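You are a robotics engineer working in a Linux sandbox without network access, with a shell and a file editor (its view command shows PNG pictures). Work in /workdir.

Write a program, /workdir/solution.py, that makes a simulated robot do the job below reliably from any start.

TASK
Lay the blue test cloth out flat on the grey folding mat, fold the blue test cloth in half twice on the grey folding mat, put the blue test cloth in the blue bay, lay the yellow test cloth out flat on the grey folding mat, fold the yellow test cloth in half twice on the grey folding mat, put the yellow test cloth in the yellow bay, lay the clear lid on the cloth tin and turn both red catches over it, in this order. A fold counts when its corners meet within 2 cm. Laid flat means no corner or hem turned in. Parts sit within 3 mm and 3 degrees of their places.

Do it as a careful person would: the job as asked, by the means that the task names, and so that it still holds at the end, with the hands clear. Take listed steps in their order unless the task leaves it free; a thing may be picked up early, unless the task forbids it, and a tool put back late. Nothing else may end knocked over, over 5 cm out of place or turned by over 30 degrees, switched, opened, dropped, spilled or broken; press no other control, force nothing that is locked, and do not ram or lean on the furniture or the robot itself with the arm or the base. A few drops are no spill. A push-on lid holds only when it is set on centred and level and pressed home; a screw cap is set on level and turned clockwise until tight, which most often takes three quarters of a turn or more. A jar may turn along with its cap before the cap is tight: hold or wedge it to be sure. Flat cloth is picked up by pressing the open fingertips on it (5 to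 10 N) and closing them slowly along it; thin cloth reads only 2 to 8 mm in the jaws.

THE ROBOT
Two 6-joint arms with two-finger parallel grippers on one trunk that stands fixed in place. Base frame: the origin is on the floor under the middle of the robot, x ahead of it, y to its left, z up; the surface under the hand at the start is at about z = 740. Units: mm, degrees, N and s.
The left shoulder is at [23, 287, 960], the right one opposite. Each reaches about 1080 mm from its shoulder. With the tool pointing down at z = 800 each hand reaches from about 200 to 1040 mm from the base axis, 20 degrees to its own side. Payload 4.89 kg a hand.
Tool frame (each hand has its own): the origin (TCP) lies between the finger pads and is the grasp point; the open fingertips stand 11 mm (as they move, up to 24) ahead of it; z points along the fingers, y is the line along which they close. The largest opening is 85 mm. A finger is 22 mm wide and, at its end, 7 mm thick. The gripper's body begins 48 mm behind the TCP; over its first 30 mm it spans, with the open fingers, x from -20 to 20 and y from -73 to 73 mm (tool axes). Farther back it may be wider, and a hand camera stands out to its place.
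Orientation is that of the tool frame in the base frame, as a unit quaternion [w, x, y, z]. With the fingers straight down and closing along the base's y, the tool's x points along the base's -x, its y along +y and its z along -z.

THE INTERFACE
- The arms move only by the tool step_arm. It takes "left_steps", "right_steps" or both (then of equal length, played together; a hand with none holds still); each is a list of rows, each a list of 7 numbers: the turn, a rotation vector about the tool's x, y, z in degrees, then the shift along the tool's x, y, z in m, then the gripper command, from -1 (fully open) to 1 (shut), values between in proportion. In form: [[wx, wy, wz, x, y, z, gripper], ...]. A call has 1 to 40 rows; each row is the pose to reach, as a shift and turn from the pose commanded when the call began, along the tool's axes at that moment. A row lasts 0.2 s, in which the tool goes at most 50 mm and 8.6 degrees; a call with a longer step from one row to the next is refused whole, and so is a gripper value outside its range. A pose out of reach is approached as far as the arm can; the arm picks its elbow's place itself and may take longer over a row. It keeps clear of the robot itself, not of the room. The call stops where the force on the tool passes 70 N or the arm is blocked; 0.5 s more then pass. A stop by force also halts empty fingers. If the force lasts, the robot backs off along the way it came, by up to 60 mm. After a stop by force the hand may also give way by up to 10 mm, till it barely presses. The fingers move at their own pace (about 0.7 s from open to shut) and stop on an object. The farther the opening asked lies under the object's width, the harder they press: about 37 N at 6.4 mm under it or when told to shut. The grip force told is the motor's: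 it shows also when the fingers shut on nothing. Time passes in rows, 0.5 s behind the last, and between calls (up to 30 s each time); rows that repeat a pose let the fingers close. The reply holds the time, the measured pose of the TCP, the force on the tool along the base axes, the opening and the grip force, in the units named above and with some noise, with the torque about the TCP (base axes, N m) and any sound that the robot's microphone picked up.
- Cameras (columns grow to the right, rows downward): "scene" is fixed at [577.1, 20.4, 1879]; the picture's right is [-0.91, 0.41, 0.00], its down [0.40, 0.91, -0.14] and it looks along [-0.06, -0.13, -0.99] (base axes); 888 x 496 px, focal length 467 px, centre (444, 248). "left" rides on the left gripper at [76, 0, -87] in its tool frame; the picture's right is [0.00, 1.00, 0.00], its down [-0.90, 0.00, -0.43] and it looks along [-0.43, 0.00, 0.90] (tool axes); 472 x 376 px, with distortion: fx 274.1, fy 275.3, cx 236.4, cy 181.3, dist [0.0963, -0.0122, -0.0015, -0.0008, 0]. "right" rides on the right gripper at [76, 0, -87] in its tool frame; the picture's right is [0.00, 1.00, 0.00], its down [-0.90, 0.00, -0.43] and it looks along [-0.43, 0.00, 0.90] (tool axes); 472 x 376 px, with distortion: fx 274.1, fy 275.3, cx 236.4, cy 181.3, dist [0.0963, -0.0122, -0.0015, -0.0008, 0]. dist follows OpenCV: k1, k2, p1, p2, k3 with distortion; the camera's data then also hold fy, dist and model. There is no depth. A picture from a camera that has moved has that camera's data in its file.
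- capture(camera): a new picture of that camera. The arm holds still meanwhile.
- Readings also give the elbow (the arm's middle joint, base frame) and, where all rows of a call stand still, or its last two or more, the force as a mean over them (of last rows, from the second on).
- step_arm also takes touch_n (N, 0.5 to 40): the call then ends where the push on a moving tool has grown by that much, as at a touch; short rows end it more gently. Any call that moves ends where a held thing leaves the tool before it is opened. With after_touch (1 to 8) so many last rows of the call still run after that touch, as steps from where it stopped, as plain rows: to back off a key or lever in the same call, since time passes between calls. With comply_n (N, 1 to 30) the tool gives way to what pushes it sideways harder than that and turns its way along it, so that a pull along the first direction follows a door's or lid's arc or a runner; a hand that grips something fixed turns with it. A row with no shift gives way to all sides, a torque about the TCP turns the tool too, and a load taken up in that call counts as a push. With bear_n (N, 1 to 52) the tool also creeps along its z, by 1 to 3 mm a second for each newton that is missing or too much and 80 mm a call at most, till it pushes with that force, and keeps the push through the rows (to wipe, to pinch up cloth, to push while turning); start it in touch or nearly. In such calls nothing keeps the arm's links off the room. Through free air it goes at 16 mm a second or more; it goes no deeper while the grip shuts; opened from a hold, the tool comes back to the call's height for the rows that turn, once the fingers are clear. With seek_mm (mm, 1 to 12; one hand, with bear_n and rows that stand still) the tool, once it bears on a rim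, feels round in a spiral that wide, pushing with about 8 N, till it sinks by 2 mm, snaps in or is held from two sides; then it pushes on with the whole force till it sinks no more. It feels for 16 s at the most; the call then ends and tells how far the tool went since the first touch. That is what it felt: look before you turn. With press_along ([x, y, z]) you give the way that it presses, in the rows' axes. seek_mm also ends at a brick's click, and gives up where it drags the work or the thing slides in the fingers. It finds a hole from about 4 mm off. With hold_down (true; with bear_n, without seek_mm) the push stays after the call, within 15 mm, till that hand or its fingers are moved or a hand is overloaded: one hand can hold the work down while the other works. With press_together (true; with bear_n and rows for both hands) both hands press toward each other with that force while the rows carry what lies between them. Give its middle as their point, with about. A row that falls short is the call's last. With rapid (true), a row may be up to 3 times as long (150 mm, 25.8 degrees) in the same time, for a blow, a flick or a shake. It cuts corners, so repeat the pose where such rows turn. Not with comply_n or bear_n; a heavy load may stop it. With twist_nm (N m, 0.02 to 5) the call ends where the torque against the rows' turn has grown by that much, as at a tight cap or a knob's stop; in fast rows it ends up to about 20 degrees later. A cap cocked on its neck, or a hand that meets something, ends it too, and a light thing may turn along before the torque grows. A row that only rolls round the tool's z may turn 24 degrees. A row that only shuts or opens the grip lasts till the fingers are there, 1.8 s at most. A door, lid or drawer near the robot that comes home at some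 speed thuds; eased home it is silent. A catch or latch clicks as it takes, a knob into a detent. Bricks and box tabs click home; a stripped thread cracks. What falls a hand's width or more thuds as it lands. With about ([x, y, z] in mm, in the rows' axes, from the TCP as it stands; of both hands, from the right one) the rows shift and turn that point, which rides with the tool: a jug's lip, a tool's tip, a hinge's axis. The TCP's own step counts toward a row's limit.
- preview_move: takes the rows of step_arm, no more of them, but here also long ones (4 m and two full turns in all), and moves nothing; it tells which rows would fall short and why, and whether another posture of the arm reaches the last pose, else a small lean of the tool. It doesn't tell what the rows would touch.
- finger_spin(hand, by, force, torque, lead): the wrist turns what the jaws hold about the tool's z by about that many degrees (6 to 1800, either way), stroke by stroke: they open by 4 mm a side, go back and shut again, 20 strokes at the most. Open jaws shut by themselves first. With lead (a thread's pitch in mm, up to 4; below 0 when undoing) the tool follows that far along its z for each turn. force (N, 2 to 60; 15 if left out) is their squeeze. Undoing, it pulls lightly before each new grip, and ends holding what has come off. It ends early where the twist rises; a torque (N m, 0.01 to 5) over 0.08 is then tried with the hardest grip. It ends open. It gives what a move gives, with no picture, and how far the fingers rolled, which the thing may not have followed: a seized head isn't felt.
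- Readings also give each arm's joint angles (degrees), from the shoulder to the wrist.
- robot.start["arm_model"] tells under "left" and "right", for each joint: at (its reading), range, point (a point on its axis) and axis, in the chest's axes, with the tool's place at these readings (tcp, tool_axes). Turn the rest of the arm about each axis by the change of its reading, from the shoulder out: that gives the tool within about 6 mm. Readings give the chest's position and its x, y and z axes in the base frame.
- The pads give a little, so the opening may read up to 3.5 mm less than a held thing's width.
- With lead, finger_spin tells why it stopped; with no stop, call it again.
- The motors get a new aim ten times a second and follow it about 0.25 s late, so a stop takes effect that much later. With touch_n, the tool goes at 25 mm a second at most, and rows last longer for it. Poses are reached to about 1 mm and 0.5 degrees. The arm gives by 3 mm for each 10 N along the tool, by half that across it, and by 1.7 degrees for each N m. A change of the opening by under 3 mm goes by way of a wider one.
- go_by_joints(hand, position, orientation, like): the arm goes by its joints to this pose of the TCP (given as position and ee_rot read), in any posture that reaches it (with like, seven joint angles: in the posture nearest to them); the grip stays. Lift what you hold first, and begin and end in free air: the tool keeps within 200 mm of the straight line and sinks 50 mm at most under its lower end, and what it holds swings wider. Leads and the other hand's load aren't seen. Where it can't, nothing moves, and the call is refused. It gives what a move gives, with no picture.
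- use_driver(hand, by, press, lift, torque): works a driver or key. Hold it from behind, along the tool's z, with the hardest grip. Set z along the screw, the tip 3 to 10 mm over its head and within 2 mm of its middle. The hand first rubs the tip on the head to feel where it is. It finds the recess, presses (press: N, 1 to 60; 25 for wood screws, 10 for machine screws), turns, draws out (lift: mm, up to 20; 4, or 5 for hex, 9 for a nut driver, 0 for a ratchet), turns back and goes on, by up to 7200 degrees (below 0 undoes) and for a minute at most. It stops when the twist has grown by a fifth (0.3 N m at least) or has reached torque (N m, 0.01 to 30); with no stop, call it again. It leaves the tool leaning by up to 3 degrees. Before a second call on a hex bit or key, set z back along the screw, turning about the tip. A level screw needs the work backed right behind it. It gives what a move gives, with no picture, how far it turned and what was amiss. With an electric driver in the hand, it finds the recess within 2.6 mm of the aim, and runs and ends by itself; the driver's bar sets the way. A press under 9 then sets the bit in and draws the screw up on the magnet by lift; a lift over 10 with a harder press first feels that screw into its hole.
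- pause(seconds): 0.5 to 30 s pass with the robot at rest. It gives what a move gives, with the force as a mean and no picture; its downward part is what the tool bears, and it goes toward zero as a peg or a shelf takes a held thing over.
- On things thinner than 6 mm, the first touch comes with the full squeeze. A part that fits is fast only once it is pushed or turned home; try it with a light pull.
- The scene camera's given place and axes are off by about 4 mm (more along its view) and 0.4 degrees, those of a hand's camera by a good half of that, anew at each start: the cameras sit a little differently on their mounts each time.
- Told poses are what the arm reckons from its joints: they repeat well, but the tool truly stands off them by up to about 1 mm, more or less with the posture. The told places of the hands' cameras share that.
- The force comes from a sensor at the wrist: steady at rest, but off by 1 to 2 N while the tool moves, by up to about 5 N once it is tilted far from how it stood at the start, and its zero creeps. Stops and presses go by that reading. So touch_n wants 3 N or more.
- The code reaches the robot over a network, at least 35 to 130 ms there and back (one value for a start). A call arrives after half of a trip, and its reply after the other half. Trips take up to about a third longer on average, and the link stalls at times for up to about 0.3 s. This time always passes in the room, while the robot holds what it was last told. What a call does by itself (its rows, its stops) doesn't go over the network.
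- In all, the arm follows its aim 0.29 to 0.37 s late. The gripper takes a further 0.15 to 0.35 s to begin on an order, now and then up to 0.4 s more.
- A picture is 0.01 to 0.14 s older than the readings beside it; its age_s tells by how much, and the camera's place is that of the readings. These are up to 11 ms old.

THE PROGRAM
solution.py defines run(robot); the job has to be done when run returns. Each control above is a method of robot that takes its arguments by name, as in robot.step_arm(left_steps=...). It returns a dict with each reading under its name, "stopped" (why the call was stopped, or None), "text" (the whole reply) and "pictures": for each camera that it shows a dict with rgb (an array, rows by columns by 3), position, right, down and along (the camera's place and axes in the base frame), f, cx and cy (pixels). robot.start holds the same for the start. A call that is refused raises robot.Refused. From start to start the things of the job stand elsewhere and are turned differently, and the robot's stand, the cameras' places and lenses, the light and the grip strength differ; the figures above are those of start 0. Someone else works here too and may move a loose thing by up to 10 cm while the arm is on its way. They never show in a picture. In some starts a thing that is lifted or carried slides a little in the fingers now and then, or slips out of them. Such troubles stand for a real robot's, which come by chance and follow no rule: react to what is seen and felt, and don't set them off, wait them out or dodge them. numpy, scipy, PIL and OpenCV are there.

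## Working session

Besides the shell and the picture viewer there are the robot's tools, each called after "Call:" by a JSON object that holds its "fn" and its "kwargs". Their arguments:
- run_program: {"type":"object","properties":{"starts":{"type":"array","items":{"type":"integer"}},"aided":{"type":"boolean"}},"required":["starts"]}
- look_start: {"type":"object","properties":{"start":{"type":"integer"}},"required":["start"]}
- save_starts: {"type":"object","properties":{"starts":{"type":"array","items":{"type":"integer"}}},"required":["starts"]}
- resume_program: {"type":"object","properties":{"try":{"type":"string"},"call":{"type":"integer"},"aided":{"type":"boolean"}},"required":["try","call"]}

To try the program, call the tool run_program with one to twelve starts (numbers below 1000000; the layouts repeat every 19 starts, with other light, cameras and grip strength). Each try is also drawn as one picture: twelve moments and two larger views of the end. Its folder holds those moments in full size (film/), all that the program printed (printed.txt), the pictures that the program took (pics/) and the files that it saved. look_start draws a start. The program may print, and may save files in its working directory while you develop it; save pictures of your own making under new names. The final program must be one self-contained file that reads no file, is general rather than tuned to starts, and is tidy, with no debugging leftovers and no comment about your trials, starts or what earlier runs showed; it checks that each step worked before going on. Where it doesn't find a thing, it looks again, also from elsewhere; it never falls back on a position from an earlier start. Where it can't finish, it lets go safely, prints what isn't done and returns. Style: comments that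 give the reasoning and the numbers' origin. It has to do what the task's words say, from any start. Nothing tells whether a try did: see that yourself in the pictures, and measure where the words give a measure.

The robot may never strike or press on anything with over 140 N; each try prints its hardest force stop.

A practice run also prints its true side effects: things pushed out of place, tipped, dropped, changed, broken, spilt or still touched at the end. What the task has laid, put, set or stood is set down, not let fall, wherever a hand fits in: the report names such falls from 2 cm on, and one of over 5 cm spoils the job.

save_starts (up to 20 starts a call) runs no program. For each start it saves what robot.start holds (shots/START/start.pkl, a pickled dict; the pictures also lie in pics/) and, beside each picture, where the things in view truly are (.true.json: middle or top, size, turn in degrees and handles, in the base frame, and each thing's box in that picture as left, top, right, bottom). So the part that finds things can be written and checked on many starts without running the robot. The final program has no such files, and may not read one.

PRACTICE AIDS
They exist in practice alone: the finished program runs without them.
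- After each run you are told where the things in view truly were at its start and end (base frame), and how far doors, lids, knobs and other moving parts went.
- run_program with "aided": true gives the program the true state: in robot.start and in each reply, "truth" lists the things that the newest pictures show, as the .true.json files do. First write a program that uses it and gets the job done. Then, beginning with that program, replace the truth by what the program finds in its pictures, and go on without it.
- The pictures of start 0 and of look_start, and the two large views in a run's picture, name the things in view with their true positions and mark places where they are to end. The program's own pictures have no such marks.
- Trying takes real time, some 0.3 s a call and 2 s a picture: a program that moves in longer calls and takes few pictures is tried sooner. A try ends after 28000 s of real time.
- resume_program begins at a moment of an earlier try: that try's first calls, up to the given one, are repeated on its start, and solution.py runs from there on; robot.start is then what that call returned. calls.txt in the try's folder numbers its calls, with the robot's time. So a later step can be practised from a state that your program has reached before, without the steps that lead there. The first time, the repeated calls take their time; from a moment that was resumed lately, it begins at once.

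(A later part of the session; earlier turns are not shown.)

View /workdir/dev/v/s.jpg

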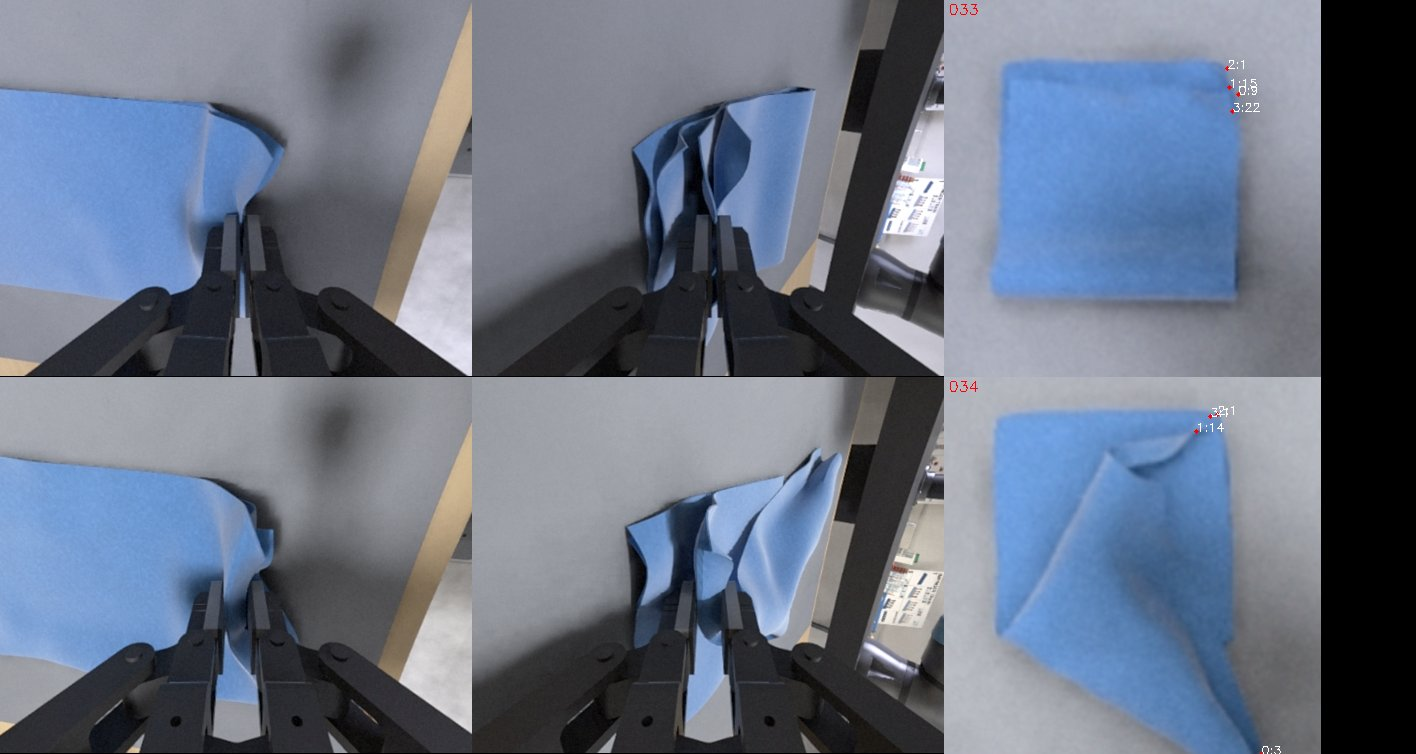

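```bash
cd /workdir/dev; ls; wc -l *.py; cat p1_base.py
```

```text
after.py
allcaps.py
allv.py
base0.py
col.py
e1.py
e10.py
e11.py
e12.py
e13.py
e14.py
e15.py
e2.py
e3.py
e4.py
e5.py
e6.py
e7.py
e8.py
e9.py
g.py
g2.py
g3.py
heaps.py
mk.sh
p1_base.py
p2_see.py
peek.py
raw.py
rep.sh
seq.py
seq2.py
show.py
t1.py
t2.py
t3.py
two.py
u.py
v
x10.py
x13.py
x6.py
x8.py
x9.py
x_common.py
z_log.py
   15 after.py
   11 allcaps.py
    8 allv.py
   81 base0.py
   16 col.py
   24 e1.py
    8 e10.py
   23 e11.py
   13 e12.py
    8 e13.py
   17 e14.py
   14 e15.py
   19 e2.py
   35 e3.py
   21 e4.py
   45 e5.py
   12 e6.py
   22 e7.py
   52 e8.py
   27 e9.py
   15 g.py
   21 g2.py
   26 g3.py
    9 heaps.py
  197 p1_base.py
  108 p2_see.py
   23 peek.py
   11 raw.py
   26 seq.py
   24 seq2.py
   12 show.py
   10 t1.py
    5 t2.py
    8 t3.py
   15 two.py
   49 u.py
  215 x10.py
   36 x13.py
  121 x6.py
  160 x8.py
   90 x9.py
   23 x_common.py
   46 z_log.py
 1721 total
import cv2
import numpy as np
from scipy import ndimage, optimize
from scipy.spatial.transform import Rotation

HANDS = ("left", "right")
SIDE = {"left": 1.0, "right": -1.0}          # sign of y on the hand's own side
OTHER = {"left": "right", "right": "left"}
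TABLE_Z = 740.0
MAT_Z = 742.0
UP = np.array([0.0, 0.0, 1.0])


class Trouble(Exception):
    """A step did not work."""


def vec(*values):
    return np.array(values, float)


def at(xy, z):
    return vec(xy[0], xy[1], z)


def norm(v):
    return float(np.linalg.norm(v))


def unit(v):
    return np.asarray(v, float) / max(norm(v), 1e-9)


def heading(v):
    return float(np.degrees(np.arctan2(v[1], v[0])))


def way(degrees):
    return vec(np.cos(np.radians(degrees)), np.sin(np.radians(degrees)))


def left_of(v):
    return vec(-v[1], v[0])


def wrap(degrees, period=360.0):
    return (degrees + period / 2) % period - period / 2


def turn(axis, degrees):
    return Rotation.from_rotvec(unit(axis) * degrees, degrees=True).as_matrix()


def down(yaw=0.0, lean=None):
    """Tool axes with the fingers down, closing across the heading `yaw`.

    `lean` is a level vector: the fingertips swing that way by its length in degrees.
    """
    axes = turn(UP, yaw) @ np.diag([-1.0, 1.0, -1.0])
    if lean is not None and norm(lean) > 0:
        axes = turn(vec(lean[1], -lean[0], 0), norm(lean)) @ axes
    return axes


def tip_length(gap):
    """How far the fingertips stand ahead of the TCP: 24 mm shut and 11 mm open, on a 57 mm link."""
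    return 24.8 - 57.15 * (1 - np.sqrt(1 - (gap / 114.3 - 0.1) ** 2))


class Picture:
    """A camera's picture with its geometry."""

    def __init__(self, data):
        self.rgb = np.ascontiguousarray(data["rgb"])
        self.position = np.array(data["position"], float)
        self.axes = np.array([data["right"], data["down"], data["along"]], float)
        self.matrix = np.array([[data["f"], 0, data["cx"]], [0, data.get("fy", data["f"]), data["cy"]], [0, 0, 1]])
        self.dist = np.array(data.get("dist", [0] * 5), float)

    def project(self, points):
        local = (np.asarray(points, float) - self.position) @ self.axes.T
        depth = np.maximum(local[..., 2], 1e-3)
        x, y = np.clip(local[..., 0] / depth, -2, 2), np.clip(local[..., 1] / depth, -2, 2)
        k1, k2, p1, p2, k3 = self.dist
        r2 = x * x + y * y
        gain = 1 + r2 * (k1 + r2 * (k2 + r2 * k3))
        u = x * gain + 2 * p1 * x * y + p2 * (r2 + 2 * x * x)
        v = y * gain + 2 * p2 * x * y + p1 * (r2 + 2 * y * y)
        return np.stack([u, v], -1) * np.diag(self.matrix)[:2] + self.matrix[:2, 2]

    def on_plane(self, pixels, z):
        """The level places of the points at height z that these pixels show."""
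        pixels = np.asarray(pixels, float)
        flat = cv2.undistortPoints(pixels.reshape(-1, 1, 2), self.matrix, self.dist).reshape(-1, 2)
        rays = np.c_[flat, np.ones(len(flat))] @ self.axes
        places = self.position[:2] + rays[:, :2] * ((z - self.position[2]) / rays[:, 2:])
        return places.reshape(pixels.shape)


class Arms:
    """Absolute moves of one or both hands, on top of step_arm's relative rows."""

    def __init__(self, robot):
        self.robot = robot
        self.state = dict(robot.start)
        self.order = {h: 0.0 if self.gap(h) < 10 else min(85.0, round(self.gap(h))) for h in HANDS}
        self.aim = {h: None for h in HANDS}

    def note(self, reply):
        self.state.update(reply)
        return reply

    def pos(self, hand):
        return np.array(self.state[hand + "_position"], float)

    def rot(self, hand):
        w, x, y, z = self.state[hand + "_ee_rot"]
        return Rotation.from_quat([x, y, z, w]).as_matrix()

    def gap(self, hand):
        return self.state[hand + "_finger_gap"]

    def force(self, hand):
        return np.array(self.state[hand + "_ft_force"], float)

    def look(self, camera):
        return Picture(self.note(self.robot.capture(camera=camera))["pictures"][camera])

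    def origin(self, hand, pressed):
        """The pose that rows count from. A hand that presses stands off its aim, so the aim is used then."""
        return self.aim[hand] if pressed and self.aim[hand] else (self.pos(hand), self.rot(hand))

    def play(self, poses, pressed=False, **options):
        """Run absolute poses (place, axes, gap), one a row; False if the call ended early."""
        for first in range(0, len(next(iter(poses.values()))), 40):
            rows = {}
            for hand, chunk in poses.items():
                place, axes = self.origin(hand, pressed)
                rows[hand + "_steps"] = [
                    [*Rotation.from_matrix(axes.T @ r).as_rotvec(degrees=True), *(axes.T @ (p - place) / 1000), 1 - g / 42.5]
                    for p, r, g in chunk[first:first + 40]]
            reply = self.note(self.robot.step_arm(**rows, **options))
            ends = {hand: chunk[first:first + 40][-1] for hand, chunk in poses.items()}
            done = not reply["stopped"] and all(norm(self.pos(h) - end[0]) < 10 for h, end in ends.items())
            for hand, end in ends.items():
                self.order[hand], self.aim[hand] = end[2], end[:2] if done else None
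            if not done:
                return False
        return True

    def move(self, paths, step=45.0, pressed=False, **options):
        """Take the hands together through way points (place, axes, gap, mm a row); None keeps a value."""
        now = {h: (*self.origin(h, pressed), self.order[h]) for h in paths}
        poses = {h: [] for h in paths}
        for index in range(max(len(path) for path in paths.values())):
            legs, count = {}, 1
            for hand, path in paths.items():
                point = (tuple(path[index]) if index < len(path) else ()) + (None,) * 4
                goal = tuple(old if new is None else new for old, new in zip(now[hand], point))
                spin = Rotation.from_matrix(now[hand][1].T @ goal[1]).as_rotvec(degrees=True)
                # A row may hold 50 mm and 8.6 degrees.
                count = max(count, int(np.ceil(norm(goal[0] - now[hand][0]) / (point[3] or step))), int(np.ceil(norm(spin) / 8)))
                legs[hand] = goal, spin
            for hand, (goal, spin) in legs.items():
                place, axes, _ = now[hand]
                for share in np.arange(1, count + 1) / count:
                    poses[hand].append((place + share * (goal[0] - place),
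                                        axes @ Rotation.from_rotvec(share * spin, degrees=True).as_matrix(), goal[2]))
                now[hand] = goal
        return self.play(poses, pressed, **options)

    def go(self, hand, place=None, axes=None, gap=None, **options):
        return self.move({hand: [(place, axes, gap)]}, **options)

    def strain(self, hand, path):
        """Degrees by which a path comes too near the stretched elbow or the wrist's end stop; 0 if it is easy."""
        model = self.robot.start["arm_model"][hand]
        points, axes, known = (np.array(model[key], float) for key in ("point", "axis", "at"))
        joints = np.array(self.state[hand + "_joint angles"], float)
        worst = 0.0
        for place, goal, *_ in path:
            # Newton steps from the last posture follow the same branch as the moving arm.
            for _ in range(25):
                rot, shift, columns = np.eye(3), np.array(self.state["chest position"], float), []
                for point, axis, step in zip(points, axes, Rotation.from_rotvec(axes * (joints - known)[:, None], degrees=True).as_matrix()):
                    columns.append((rot @ point + shift, rot @ axis))
                    rot, shift = rot @ step, shift + rot @ (point - step @ point)
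                tcp = rot @ model["tcp"] + shift
                error = np.r_[(place - tcp) / 300, Rotation.from_matrix(goal @ (rot @ np.transpose(model["tool_axes"])).T).as_rotvec()]
                if norm(error) < 0.005:
                    break
                through, about = np.array(columns).transpose(1, 0, 2)
                jacobian = np.c_[np.cross(about, tcp - through) / 300, about].T
                change = jacobian.T @ np.linalg.solve(jacobian @ jacobian.T + 0.002 * np.eye(6), error)
                joints += np.degrees(change) * min(1.0, 0.6 / norm(change))
            worst = max(worst, 18 - joints[3], abs(joints[6]) - 167, 300 * norm(error) - 2)
        return worst
```

```bash
cd /workdir/dev; cat p2_see.py
```

```text
class Plan:
    """A picture redrawn as seen from above on the level plane z: columns run along x, rows along y."""

    def __init__(self, picture, centre, half, z=MAT_Z, mm=1.0, grey=(1.0, 1.0, 1.0)):
        self.origin, self.mm = np.asarray(centre[:2], float) - half, mm
        x, y = np.meshgrid(*[self.origin[i] + np.arange(0, 2 * half[i], mm) for i in (0, 1)])
        pixels = picture.project(np.stack([x, y, np.full_like(x, z)], -1)).astype(np.float32)
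        height, width = picture.rgb.shape[:2]
        self.seen = np.all((pixels >= 1) & (pixels <= (width - 2, height - 2)), -1)
        rgb = cv2.GaussianBlur(picture.rgb.astype(np.float32), (0, 0), 0.6) * (np.mean(grey) / np.float32(grey))
        self.rgb = cv2.remap(rgb.astype(np.float32), pixels[..., 0], pixels[..., 1], cv2.INTER_LINEAR)
        self.xy = np.stack([x, y], -1)
        # Log ratios against green do not change with shade; the offset calms the noise in the dark.
        logs = np.log(self.rgb + 6)
        self.red, self.blue = logs[..., 0] - logs[..., 1], logs[..., 2] - logs[..., 1]

    def places(self, pixels):
        return self.origin + np.asarray(pixels, float) * self.mm

    def sample(self, image, places):
        pixels = (np.asarray(places, float) - self.origin) / self.mm
        return ndimage.map_coordinates(image.astype(np.float32), [pixels[..., 1], pixels[..., 0]], order=1)

    def cloth_colour(self, colour):
        """About 1 on that cloth and 0 or less on mat and wood.

        Against grey, (red, blue) is (-0.3, 0.35) on the blue cloth, (0.16, -0.75) on the yellow one
        and (0.2, -0.33) on wood.
        """
        if colour == "blue":
            return (self.blue - self.red) / 0.7
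        return (-self.blue - 1.5 * self.red) / 0.5


def blobs(mask, least):
    """The connected parts of a mask with at least that many pixels, largest first."""
    count, labels, stats, _ = cv2.connectedComponentsWithStats(mask.astype(np.uint8))
    order = sorted(range(1, count), key=lambda i: -stats[i, cv2.CC_STAT_AREA])
    return [labels == i for i in order if stats[i, cv2.CC_STAT_AREA] >= least]


def tidy(mask, close, open_):
    disc = lambda size: cv2.getStructuringElement(cv2.MORPH_ELLIPSE, (size, size))
    mask = cv2.morphologyEx(mask.astype(np.uint8), cv2.MORPH_OPEN, disc(open_))
    return ndimage.binary_fill_holes(cv2.morphologyEx(mask, cv2.MORPH_CLOSE, disc(close)))


def cross(a, b):
    return a[..., 0] * b[..., 1] - a[..., 1] * b[..., 0]


class Corner:
    """A jutting point of an outline: its tip, the way into the cloth, its angle and its two straight edges."""

    def __init__(self, index, tip, inward, angle, edges):
        self.index, self.tip, self.inward, self.angle, self.edges = index, tip, inward, angle, edges


class Outline:
    """The rim of a cloth as seen from above, counterclockwise, a point every 2 mm."""

    def __init__(self, plan, mask):
        pixels = max(cv2.findContours(mask.astype(np.uint8), cv2.RETR_EXTERNAL, cv2.CHAIN_APPROX_NONE)[0], key=len)[:, 0]
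        points = ndimage.gaussian_filter1d(plan.places(pixels), 2.0, axis=0, mode="wrap")
        if cross(points, np.roll(points, -1, 0)).sum() < 0:
            points = points[::-1]
        ring = np.vstack([points, points[:1]])
        along = np.r_[0, np.cumsum(np.linalg.norm(np.diff(ring, axis=0), axis=1))]
        self.points = np.stack([np.interp(np.arange(0, along[-1], 2.0), along, ring[:, i]) for i in (0, 1)], -1)
        self.area = mask.sum() * plan.mm ** 2
        self.centre = plan.xy[mask].mean(0)
        self.whole = bool(plan.seen[ndimage.binary_dilation(mask, iterations=3)].all()
                          and not (mask[[0, -1]].any() or mask[:, [0, -1]].any()))
        self.corners = self.find_corners()

    def arc(self, first, last):
        return self.points[np.arange(first, last + np.sign(last - first), np.sign(last - first)) % len(self.points)]

    def angles(self, span):
        ahead, behind = (np.roll(self.points, -k, 0) - self.points for k in (span, -span))
        return np.degrees(np.arctan2(cross(ahead, behind), (ahead * behind).sum(1))) % 360

    def straight(self, index, sense):
        """How far the rim runs from a corner, one way, before it bends by more than 3 mm."""
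        length = 0.0
        for count in range(8, len(self.points) // 2, 2):
            arc = self.arc(index + 3 * sense, index + count * sense)
            if np.abs(cross(arc - arc[0], unit(arc[-1] - arc[0]))).max() > 3 + 0.015 * count:
                break
            length = norm(arc[-1] - self.points[index])
        return length

    def find_corners(self):
        sharp = 0.6 * self.angles(8) + 0.4 * self.angles(16)
        corners = []
        for index in np.flatnonzero((sharp == ndimage.minimum_filter1d(sharp, 21, mode="wrap")) & (sharp < 150)):
            ways = [unit(np.diff(self.arc(index + 3 * s, index + 15 * s)[[0, -1]], axis=0)[0]) for s in (1, -1)]
            angle = (heading(ways[1]) - heading(ways[0])) % 360
            corners.append(Corner(index, self.points[index], way(heading(ways[0]) + angle / 2), angle,
                                  [self.straight(index, s) for s in (1, -1)]))
        return corners


def find_cloth(plan, colour, allowed=True):
    """The outline of the largest patch of that colour, or None."""
    found = blobs(tidy((plan.cloth_colour(colour) > 0.45) & plan.seen & allowed, 9, 3), 5000 / plan.mm ** 2)
    return Outline(plan, found[0]) if found else None
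```

```bash
cd /workdir/dev; cat x10.py
```

```text
def cloth(name): return TRUTH[name + ' test cloth']
def corners(name): return np.array(cloth(name)['own_corners'])
def tell(name, tag=''): dbg('TRUE', tag, name, corners(name), str(cloth(name)['lies_open']), cloth(name)['top_z'])

def tips(place, axes, gap, step=None):
    """The way point that puts the fingertips, not the TCP, at this place."""
    return place - axes[:, 2] * tip_length(gap), axes, gap, step

class Grip:
    """Fingers start `wide` apart round `start` and meet at `end`."""
    def __init__(s, start, end, wide, yaw, lean=vec(0, 0), step=0.0):
        s.start, s.end, s.wide, s.yaw, s.lean, s.step, s.press = start, end, wide, wrap(yaw, 180), lean, step, 1.5
        s.floor = MAT_Z; s.shut = 0
    def axes(s, gap=0): return down(s.yaw, s.lean + unit(s.end - s.start) * np.degrees(s.step / (max(gap, 16) + 7)))
    def pose(s, gap, lift, step=None):
        r = s.axes(gap)
        z = s.floor + lift + 11 * abs(r[2, 0]) + (gap / 2 + 5) * abs(r[2, 1])
        return tips(at(s.end + (s.start - s.end) * gap / s.wide, z), r, max(gap, s.shut), step)
    def face(s, yaw):
        s.yaw = yaw + wrap(s.yaw - yaw, 180); return s
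def pinch(spot, ridge, wide=45, lean=vec(0, 0)): return Grip(spot, spot, wide, heading(ridge), lean)
def plough(rim, inward, depth=39, margin=12, step=1.5):
    return Grip(rim + inward * (depth - margin) / 2, rim + inward * depth, depth + margin, heading(inward) + 90, step=step)
def grey_of(pic, mat):
    pl = Plan(pic, mat, vec(175, 230), mm=4); ok = pl.seen & (np.hypot(pl.red, pl.blue) < 0.25)
    return np.median(pl.rgb[ok], 0)
def oblong(o, u):
    """corners of the outline's four-sided fit: (-u,+v), (-u,-v), (u,-v), (u,+v)"""
    (cx, cy), (w, h), ang = cv2.minAreaRect(o.points.astype(np.float32))
    u = way(heading(u) + wrap(ang - heading(u), 90)); c = vec(cx, cy)
    v = left_of(u); lines = []
    for n, t in ((-u, v), (-v, u), (u, v), (v, u)):
        d = (o.points - c) @ n; s_ = (o.points - c) @ t
        sel = (d > 0.7 * d.max()) & (np.abs(s_) < 0.75 * np.abs(s_).max())
        k = np.polyfit(s_[sel], d[sel], 1); lines.append((n - k[0] * t, k[1]))
    return np.array([c + np.linalg.solve([lines[i - 1][0], lines[i][0]], [lines[i - 1][1], lines[i][1]]) for i in range(4)])

class Job:
    spy = None
    def __init__(s, robot):
        s.arms = Arms(robot); s.robot = robot; s.grey = {}
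        if 'grey folding mat' not in TRUTH: s.arms.look('scene')
        s.mat = np.array(TRUTH['grey folding mat']['top'][:2])
        s.rng = np.random.default_rng(int(abs(s.arms.pos('right').sum() * 100) + 1000 * robot.start.get('pictures', {}).get('scene', {}).get('f', 0)))
    def park(s, h): return (at(s.mat + vec(-120, SIDE[h]*340), 1020), down(0), None)
    def view(s, xy, height=460, lean=-10):
        a = s.arms; axes = down(0, vec(lean, 0))
        cam = at(xy, MAT_Z) - height / np.cos(np.radians(16+lean)) * (down(0, vec(lean+16, 0))[:, 2])
        tcp = cam - axes @ vec(76, 0, -87)
        a.move({'right': [(tcp, axes, 85)], 'left': [s.park('left')]})
        pic = a.look('right')
        if 'right' not in s.grey: s.grey['right'] = grey_of(pic, s.mat)
        return pic
    def see(s, colour, xy=None, **kw):
        xy = s.mat if xy is None else xy
        pic = s.view(xy, **kw); pl = Plan(pic, xy, vec(260, 300), grey=s.grey["right"], z=MAT_Z+3)
        return find_cloth(pl, colour, pl.xy[..., 1] > s.mat[1] - 262)
    def take(s, grips, force=6.0, stride=9):
        a = s.arms
        for g in grips.values():
            if np.any(np.abs(g.start - s.mat) > (183, 238)): g.floor = TABLE_Z
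        if not a.move({h: [g.pose(g.wide, 80), g.pose(g.wide, 25), ()] for h, g in grips.items()}): dbg('short'); return False
        zero = {h: a.force(h)[2] for h in grips}
        for k in range(4):
            if not a.move({h: [g.pose(g.wide, -g.press, 9), (), ()] for h, g in grips.items()}, pressed=k > 0): return False
            felt = {h: a.force(h)[2] - zero[h] for h in grips}
            for h, g in grips.items(): g.press += 2.0 if felt[h] < 1 else (force - felt[h]) / 3.0
            if min(felt.values()) >= 1: break
        n = int(round(max(g.wide for g in grips.values()) / stride))
        shares = list(np.linspace(1, 0, n + 1)) + [0]
        for k in range(5):
            if a.play({h: [g.pose(g.wide * t0, -g.press * (0.5 + 0.5 * min(1, 3 * t0)))[:2] + (max(g.wide * t1, g.shut),) for t0, t1 in zip(shares, shares[1:])] for h, g in grips.items()}, pressed=True): break
            now = max(a.gap(h) / g.wide for h, g in grips.items())
            shares = [now] + [t for t in shares if t < now - 0.07 or t == 0]
        if s.spy: a.look('scene'); tell(s.spy, 'shut')
        a.move({h: [g.pose(0, 20, 12)] for h, g in grips.items()}, pressed=True)
        if s.spy: [a.look(h) for h in grips]; tell(s.spy, 'up')
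        dbg('GRIP', *[a.gap(h) for h in grips], 'press', *[g.press for g in grips.values()])
        return all(a.gap(h) > 1.0 for h in grips)
    def release(s, hands, onward=vec(0, 0), gap=28):
        a = s.arms
        a.move({h: [(None, None, gap), (), (a.pos(h) + at(onward * 30, 20), None, None, 20), (a.pos(h) + at(onward * 30, 70),)] for h in hands})
    def fetch(s, colour):
        a = s.arms
        if not s.grey: s.view(s.mat)
        for k in range(4):
            c = np.array(cloth(colour)['centre'][:2])
            o = s.see(colour, c, lean=10, height=380)
            k = min(o.corners, key=lambda k: abs(k.angle - 85) + 0.1 * norm(k.tip - vec(60, -420)) + 15 * s.rng.random() + 5 * max(0, norm(k.tip - vec(60, -420)) - 880))
            g = plough(k.tip, k.inward, 42)
            if s.take({'right': g}): break
            s.release(['right'])
        m = s.mat
        a.move({'right': [(at(g.end - vec(60, 0), 950),), (at(m + vec(30, 230), 1130), down(0)), (), (), tips(at(m + vec(0, -170), 765), down(0, vec(0, 20)), 0, 35)]})
        held = [a.pos('right')[:2]]
        s.release(['right'], vec(0, -1))
        return held
    def spread(s, o, pair, kind='B', depth=39, tilt=25, high=28, back=0, wide=60):
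        a = s.arms; m = s.mat
        l, r = sorted(pair, key=lambda k: -k.tip[1] + 0.15 * k.tip[0])
        sense = 1 if cross(l.tip - r.tip, o.centre - r.tip) > 0 else -1
        e = unit(l.tip - r.tip); n = sense * left_of(e)
        if kind == 'E': grips = {'left': plough(l.tip - 10 * e, n, depth), 'right': plough(r.tip + 10 * e, n, depth)}
        elif kind == 'S': grips = {h: pinch(k.tip + depth * k.inward, k.inward, wide) for h, k in zip(HANDS, (l, r))}
        else: grips = {'left': plough(l.tip, l.inward, depth), 'right': plough(r.tip, r.inward, depth)}
        pts = {h: g.end for h, g in grips.items()}
        rho = wrap(90 - heading(pts['left'] - pts['right']))
        mid = (pts['left'] + pts['right']) / 2; w = norm(pts['left'] - pts['right']) / 2
        best = None
        for fl in (-180, 0, 180):
            for fr in (-180, 0, 180):
                y = {'left': grips['left'].yaw + fl, 'right': grips['right'].yaw + fr}
                cam = {h: pts[h] - 85 * way(y[h]) for h in HANDS}
                gap_ = min(norm(cam['left'] - cam['right']) + 20, norm(cam['left'] - pts['right']), norm(cam['right'] - pts['left']))
                ext = max(max(SIDE[h] * v - 130, -SIDE[h] * v - 172) for h in HANDS for v in (y[h], y[h] + rho))
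                cost = sum(abs(y[h] + rho / 2) for h in HANDS) + 8 * max(0, 140 - gap_) + 50 * max(0, ext)
                if best is None or cost < best[0]: best = cost, y
        yaw = best[1]
        for h in HANDS: grips[h].yaw = yaw[h]
        dbg('PAIR', l.tip, r.tip, 'ang', l.angle, r.angle, 'rho', rho, 'sense', sense)
        if not s.take(grips):
            s.release(HANDS); return None
        x0 = max(m[0] - 220, 250) if sense > 0 else min(m[0] + 190, 745)
        goal = vec(x0, m[1] + 20)
        path = {h: [] for h in HANDS}
        for t, z in ((0.0, 850), (0.15, 950), (0.4, 1020), (0.7, 1045), (1, 1045)):
            for h in HANDS:
                path[h].append((at(mid + t * (goal - mid) + SIDE[h] * (w - 4) * way(90 - rho * (1 - t)), z), down(yaw[h] + rho * t)))
        if not a.move(path): dbg('short hang')
        for k in range(3):
            if a.force('right')[1] - a.force('left')[1] > 1.5 or min(a.gap(h) for h in HANDS) < 1: break
            if a.move({h: [(at(goal + vec(0, SIDE[h] * 180), 1045), None, None, 3.5)] for h in HANDS}, touch_n=3.0): break
        w = (a.pos('left')[1] - a.pos('right')[1]) / 2
        pull = (a.force('right')[1] - a.force('left')[1]) / 2
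        dbg('WIDTH', 2 * w, pull, a.gap('left'), a.gap('right'))
        w -= min(6, 1 + pull * 1.2)
        x1 = m[0] + sense * (135 - depth - 0.3 * high)
        y = lambda h: goal[1] + SIDE[h] * w
        ax = lambda h, t: down(yaw[h] + rho, vec(-sense * tilt * t, 0))
        if not a.move({h: [tips(vec(x0, y(h), 1000), ax(h, 0), 0), tips(vec(x1 - sense * 40, y(h), 800), ax(h, 1), 0, 35), tips(vec(x1, y(h), 777), ax(h, 1), 0, 20), tips(vec(x1 - sense * back, y(h), 742 + high), ax(h, 1), 0, 12)] for h in HANDS}): dbg('short lay')
        held = [vec(x1, y(h)) for h in HANDS]
        s.release(HANDS, vec(sense, 0) * (kind != 'S'), 28 if kind != 'S' else 40)
        return held
    def choose(s, o, held):
        ks = o.corners
        def depth(p):
            return norm(p - held[0]) if len(held) == 1 else abs(cross(unit(held[1] - held[0]), p - held[0]))
        deep = max(depth(k.tip) for k in ks)
        def true(k):
            p = np.exp(-((k.angle - 90) / 28) ** 2) * (0.5 + 0.5 * min(1, min(k.edges) / 70))
            return p * (1.0 if depth(k.tip) > deep - 15 else 0.7 if depth(k.tip) > 0.4 * deep else 0.35) + 0.03
        best = None
        for i, p in enumerate(ks):
            for q in ks[:i]:
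                d = norm(p.tip + 36 * p.inward - q.tip - 36 * q.inward)
                if d < 115 or d > 400: continue
                n = len(o.points); gapn = abs(p.index - q.index); arc = 2 * min(gapn, n - gapn)
                v = true(p) * true(q) * (1 if d < 245 else 0.25) * (1 if arc < 310 else 0.5) * np.exp(0.3 * s.rng.normal())
                if best is None or v > best[0]: best = v, (p, q)
        return best[1] if best else None
    def drape(s, grips, colour, spin, goal, d, hang=122, high=14, tilt=25, drag=30, look=False):
        """lift the held crease, turn it by spin, lay it with its middle at goal, moving along d"""
        a = s.arms
        mid = np.mean([g.end for g in grips.values()], 0)
        def pose(h, c, z, t, k=0, step=None):
            T = turn(UP, spin * t); g = grips[h]
            return tips(at(c, z) + T @ at(g.end - mid, 0), turn(at(left_of(d), 0), tilt * k) @ T @ g.axes(), 0, step)
        top = MAT_Z + hang + 30
        start = goal - d * (hang + drag)
        ok = a.move({h: [pose(h, mid, MAT_Z + hang * 0.7, 0, 0, 25), pose(h, mid, top, 0, 0, 25)] for h in grips})
        for cam in (look or ['scene']): a.look(cam)
        tell(colour, 'hang'); dbg('GAPS', *[a.gap(h) for h in grips])
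        ok = a.move({h: [pose(h, start, top, 1, 0, 30), (), pose(h, goal - d * 50, MAT_Z + high + 18, 1, .8, 25), pose(h, goal, MAT_Z + high, 1, 1, 18)] for h in grips})
        if not ok: dbg('short drape')
        s.release(list(grips), d, 24)
    def fold1(s, o, colour, spin=45, wide=45, inset=12, force=6, shift=6, **kw):
        q = oblong(o, vec(1, 0)); L, R = (q[0] + q[3]) / 2, (q[1] + q[2]) / 2; e = unit(L - R); yaw = heading(e); L = L - shift * left_of(e); R = R - shift * left_of(e)
        grips = {'left': pinch(L - inset * e, e, wide).face(-90), 'right': pinch(R + inset * e, e, wide).face(90)}
        dbg('FOLD1', q)
        if not s.take(grips, force, 7):
            s.release(HANDS); return False
        d = -way(spin)
        s.drape(grips, colour, spin - (yaw - 90), s.mat + d * 55, d, **kw)
        return True
    def fold2(s, o, colour, kind='P', wide=45, depth=39, force=6, step=4.5):
        q = oblong(o, way(45)); R, L = (q[0] + q[1]) / 2, (q[3] + q[2]) / 2; e = unit(L - R)
        dbg('FOLD2', q)
        if kind == 'P': grips = {'left': plough(L, -e, depth, step=step).face(-45), 'right': pinch(R + 14 * e, e, wide, e * 8).face(45)}
        else: grips = {'left': pinch(L - 12 * e, e, wide, -e * 3).face(-135), 'right': pinch(R + 14 * e, e, wide, e * 8).face(45)}
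        if not s.take(grips, force, 7):
            s.release(HANDS); return False
        d = -left_of(e)
        s.drape(grips, colour, 0, s.mat + d * 60, d, look=['right'])
        return True
    def carry(s, o, colour, kind='P', depth=39, tilt=28):
        a = s.arms
        q = oblong(o, way(-45)); rim = (q[2] + q[3]) / 2; d = left_of(unit(q[2] - q[3])); d *= np.sign(d @ way(-45))
        size = norm(rim - (q[0] + q[1]) / 2); dbg('CARRY', q)
        if kind == 'P': g = plough(rim, -d, depth, step=7).face(45); lead = depth
        else: g = pinch(rim - 14 * d, d, 45).face(-45); lead = 14
        if not s.take({'right': g}, 6, 7):
            s.release(['right']); return False
        bay = np.array(TRUTH[colour + ' bay']['top'][:2]); spin = -90 - heading(d)
        T = lambda xy, z, t, st=None, k=1: tips(at(xy, z), down(g.yaw + spin * k, vec(0, -t)), 0, st)
        L = size - lead
        a.move({'right': [T(g.end - d * 20, 800, 0, 20, 0), T(g.end - d * 50, 765 + L, 0, 25, 0)]}); a.look('scene'); tell(colour, 'hang')
        y = lambda v: bay + vec(0, v)
        end = -size / 2 + lead - 4
        ok = a.move({'right': [T(y(125), 768 + L, 0, 30), (), T(y(20), 812, tilt * .7, 20), T(y(end + 12), 785, tilt, 15), T(y(end), 764, tilt, 12)]})
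        if not ok: dbg('short bay')
        p = a.pos('right')
        a.move({'right': [(None, None, 24), (), (p + vec(0, 0, 30), None, None, 12), (p + vec(0, 60, 150),)]})
        a.move({'right': [(at(bay + vec(-100, 110), 1000), down(0, vec(0, -20)), 85)]}); a.look('right'); tell(colour, 'bay')
        return True
```

```bash
cd /workdir/dev; cat x13.py; cat e13.py; cat e8.py; cat z_log.py; cat mk.sh; cat rep.sh
```

```text
def fold1X(s, o, colour, wide=45, inset=12, force=6):
    q = oblong(o, vec(1, 0)); N, F = (q[0] + q[1]) / 2, (q[2] + q[3]) / 2; e = unit(F - N)
    grips = {'left': pinch(N + inset * e, e, wide).face(0), 'right': pinch(F - inset * e, e, wide).face(0)}
    dbg('FOLD1', q)
    if not s.take(grips, force, 7):
        s.release(HANDS); return False
    goal = vec(s.mat[0] - 10, min(s.mat[1] + 190, 50))
    s.drape(grips, colour, -heading(e), goal, vec(0, 1), look=['left'])
def fold2H(s, o, colour, depth=38, tilt=52, high=15, peak=70, inset=9, roll=0, extra=0):
    a = s.arms
    q = oblong(o, vec(1, 0)); dbg('FOLD2', q)
    v = unit(q[0] - q[1] + q[3] - q[2]); u = -left_of(v)
    grips, ends = {}, {}
    for h, near, far in (('left', q[0], q[3]), ('right', q[1], q[2])):
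        g = plough(near - SIDE[h] * inset * v, u, depth, step=4.2).face(-90 * SIDE[h]); g.lean = -SIDE[h] * v * roll
        grips[h] = g; ends[h] = far - SIDE[h] * inset * v - u * (depth - extra)
    s.take(grips, 7, 7); a.look('right'); tell(colour, 'held')
    def P(h, t, z, k, gap=0, step=22, off=0):
        g = grips[h]; ax = turn(at(v, 0), tilt * k) @ down(g.yaw, g.lean)
        return tips(at(g.end + t * (ends[h] - g.end) + off * u, MAT_Z + z), ax, gap, step)
    if not a.move({h: [P(h, .2, .7 * peak, .2), P(h, .5, peak, .6), P(h, .8, .65 * peak, .95), P(h, 1, high, 1, step=12), ()] for h in HANDS}): dbg('short fold')
    a.look('right'); a.look('left'); tell(colour, 'over')
    a.move({h: [P(h, 1, high + 9, 1, 20, off=-5), (), (), P(h, 1, high + 24, 0.85, 20, 12, 42), P(h, 1, 90, 0.3, 20, 40, 60)] for h in HANDS})
def fold2S(s, o, colour, depth=38, tilt=52, high=15, peak=75, inset=52, extra=3, h='right'):
    a = s.arms
    q = oblong(o, vec(1, 0)); dbg('FOLD2', q)
    v = unit(q[0] - q[1] + q[3] - q[2]); u = -left_of(v)
    g = plough(q[1] + inset * v, u, depth, step=4.2).face(90)
    end = q[2] + inset * v - u * (depth - extra)
    s.take({h: g}, 7, 7); a.look('right'); tell(colour, 'held')
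    def P(t, z, k, gap=0, step=22, off=0):
        ax = turn(at(v, 0), tilt * k) @ down(g.yaw, g.lean)
        return tips(at(g.end + t * (end - g.end) + off * u, MAT_Z + z), ax, gap, step)
    if not a.move({h: [P(.2, .7 * peak, .2), P(.5, peak, .6), P(.8, .65 * peak, .95), P(1, high, 1, step=12), ()]}): dbg('short fold')
    a.look('right'); tell(colour, 'over')
    a.move({h: [P(1, high + 9, 1, 20, off=-5), (), (), P(1, high + 24, 0.85, 20, 12, 42), P(1, 90, 0.3, 20, 40, 60)]})
def run(robot):
    j = Job(robot); a = j.arms
    colour = 'blue'
    o = j.see(colour); tell(colour, 'it')
    fold1X(j, o, colour)
    o = j.see(colour); tell(colour, 'fold1')
    fold2S(j, o, colour)
    o = j.see(colour); tell(colour, 'fold2')
def run(robot):
    j = Job(robot); a = j.arms; rng = j.rng
    pick = lambda *v: v[rng.integers(len(v))]
    colour = 'blue' if rng.random() < .5 else 'yellow'
    held = j.fetch(colour); good = 0
    for it in range(8):
        o = j.see(colour); tell(colour, f'it{it}')
        dbg('AREA', o.area, o.whole, len(o.corners))
        if cloth(colour)['lies_open'] >= (.95 if it < 6 else .9) and it >= 3: break
        if it == 7: return
        oc = corners(colour)[:, :2]
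        near = [min(o.corners, key=lambda k: norm(k.tip - c)) for c in oc]
        ok = [norm(k.tip - c) < 20 and sorted(norm(c - d) for d in oc)[1] > 35 for k, c in zip(near, oc)]
        pairs = [(near[i], near[i - 1]) for i in range(4) if ok[i] and ok[i - 1] and norm(oc[i] - oc[i - 1]) > 180]
        if pairs: pair = max(pairs, key=lambda p: sum(min(norm(k.tip - h) for h in held) for k in p) + 0.5 * abs(p[0].tip[1] - p[1].tip[1]))
        else: pair = j.choose(o, held)
        if pair is None:
            dbg('nopair'); held = j.fetch(colour); continue
        kw = {}
        if pairs and cloth(colour)['lies_open'] > .7:
            kw = dict(kind=pick('B', 'E'), depth=pick(30, 38), tilt=pick(0, 28), high=pick(12, 35))
            dbg('KW', *[f'{k}={v}' for k, v in kw.items()])
        held = j.spread(o, pair, **kw) or held
    for k in range(3):
        q = quad(o); e = unit(q[3] - q[2]); n = left_of(e); dep = pick(30, 38)
        kw = dict(tilt=pick(15, 30), high=pick(12, 25)); dbg('FOLD1', dep, kw, q)
        e2 = unit(q[0] - q[1])
        ok = j.fold({'left': Bite(q[3] - 14 * e, n, dep, -90), 'right': Bite(q[2] + 14 * e, n, dep, 90)}, {'left': q[0] - 14 * e2, 'right': q[1] + 14 * e2}, **kw)
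        o = j.see(colour); tell(colour, 'fold1')
        if ok: break
    for k in range(3):
        q = quad(o); e = unit(q[3] - q[0]); n = -left_of(e); dep = pick(32, 40); e2 = unit(q[2] - q[1])
        two = pick(0, 1); kw = dict(tilt=pick(15, 30), high=pick(14, 25), toe=4); dbg('FOLD2', two, dep, kw, q)
        if two:
            bs = {'left': Bite(q[0] + 12 * e, n, dep, 0), 'right': Bite(q[3] - 12 * e, n, dep, 170)}
            ok = j.fold(bs, {'left': q[1] + 12 * e2, 'right': q[2] - 12 * e2}, **kw)
        else: ok = j.fold({'right': Bite((q[0] + q[3]) / 2, n, dep, 0)}, {'right': (q[1] + q[2]) / 2}, **kw)
        o = j.see(colour); tell(colour, 'fold2')
        if ok: break
    bay = np.array(TRUTH[colour + ' bay']['top'][:2])
    for k in range(3):
        q = quad(o); e = unit(q[3] - q[0]); n = -left_of(e); dep = pick(34, 44); dbg('CARRY', dep, q)
        b = Bite((q[0] + q[3]) / 2, n, dep, 0)
        if j.pinch({'right': b}, toe=6): break
        j.release(['right']); o = j.see(colour)
    half = norm(q[0] - q[1]) / 2; L = 2 * half - dep
    T = lambda xy, z, t, st=None: tips(at(xy, z), down(0, vec(0, -t)), 0, st)
    a.move({'right': [T(b.spot + n * 20, 800, 0, 20), T(b.spot + n * 60, 930, 10)]}); a.look('scene'); tell(colour, 'hang')
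    ok = a.move({'right': [T(bay + vec(0, 12 - half), 930, 25), (), T(bay + vec(0, 12 - half), 750 + L, 25, 25), T(bay + vec(0, half - dep - 25), 785, 25, 15), T(bay + vec(0, half - dep), 762, 25, 12)]})
    if not ok: dbg('short bay')
    a.move({'right': [(None, None, 30), (), (a.pos('right') + vec(0, 20, 40), None, None, 15), (a.pos('right') + vec(0, 60, 150),)]})
    a.move({'right': [(at(bay + vec(-100, 110), 1000), down(0, vec(0, -20)), 85)]}); a.look('right'); tell(colour, 'bay')


# ---- development wrapper ----
import json as _json, time as _time, sys as _sys, traceback as _tb
TRUTH = {}
_LOG = None
def dbg(*a):
    _LOG.write(' '.join(str(np.round(x, 1).tolist()) if isinstance(x, (np.ndarray, float, np.floating)) else str(x) for x in a) + '\n'); _LOG.flush()
class _Spy:
    def __init__(s, robot):
        s._r = robot; s.start = robot.start; s.Refused = robot.Refused; s.n = 0; s.t0 = _time.time(); s.pics = []
        s._truth(robot.start)
    def _truth(s, rep):
        t = rep.get('truth') or []
        t = t['things'] if isinstance(t, dict) else t
        for o in t: TRUTH[o['name']] = o
        return t
    def __getattr__(s, name):
        f = getattr(s._r, name)
        def call(**kw):
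            rep = f(**kw); s.n += 1
            t = s._truth(rep)
            opt = {k: v for k, v in kw.items() if not k.endswith('_steps')}
            hs = [h for h in ('left', 'right') if h + '_steps' in kw]
            n = len(kw[hs[0] + '_steps']) if hs else ''
            line = f"[{s.n} {_time.time()-s.t0:.0f}s t={rep.get('time_s')}] {name} {n} {opt or ''}"
            for h in hs: line += f" {h[0]}:{rep[h+'_position']} F{rep[h+'_ft_force']} T{rep[h+'_ft_torque'][:2]} g{rep[h+'_finger_gap']}/{rep[h+'_gripper_force']}"
            if rep.get('stopped'): line += ' STOP ' + rep['stopped'][:70]
            for l in rep.get('text', '').split('\n'):
                if l and not l.startswith(('left_', 'right_', 'time_s', 'chest', 'stops so', 'stopped in', 'left joints', 'right joints', 'truth')) and name != 'capture': line += ' | ' + l[:200]
            dbg(line)
            if name == 'capture':
                import pickle
                p = dict(rep['pictures'][kw['camera']]); p['png'] = cv2.imencode('.png', p.pop('rgb'))[1]
                with open('caps.pkl', 'ab') as fh:
                    pickle.dump(dict(n=s.n, camera=kw['camera'], pic=p, truth={o['name']: o for o in t}, state={k: v for k, v in rep.items() if k not in ('pictures', 'truth', 'text')}), fh)
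            return rep
        return call
_run = run
def run(robot):
    global _LOG
    _LOG = open('log.txt', 'w')
    try:
        _run(_Spy(robot))
    except Exception:
        dbg(_tb.format_exc()); print('EXC', _tb.format_exc()[-200:])
#!/bin/bash
cd /workdir/dev; cat "$@" z_log.py > ../solution.py; python3 -c "import ast;ast.parse(open('../solution.py').read())"; date
date; R=$(ls ../runs | tail -1 | cut -c1-3); echo $R; grep -h -E "TRUE|GRIP|FOLD|STOP|Error|short|HEM|reach|CARRY" ../runs/$R*/log.txt | sed 's/\.0\b//g' | cut -c1-260; rm -f v/s.jpg; python3 raw.py $R "$@"
```

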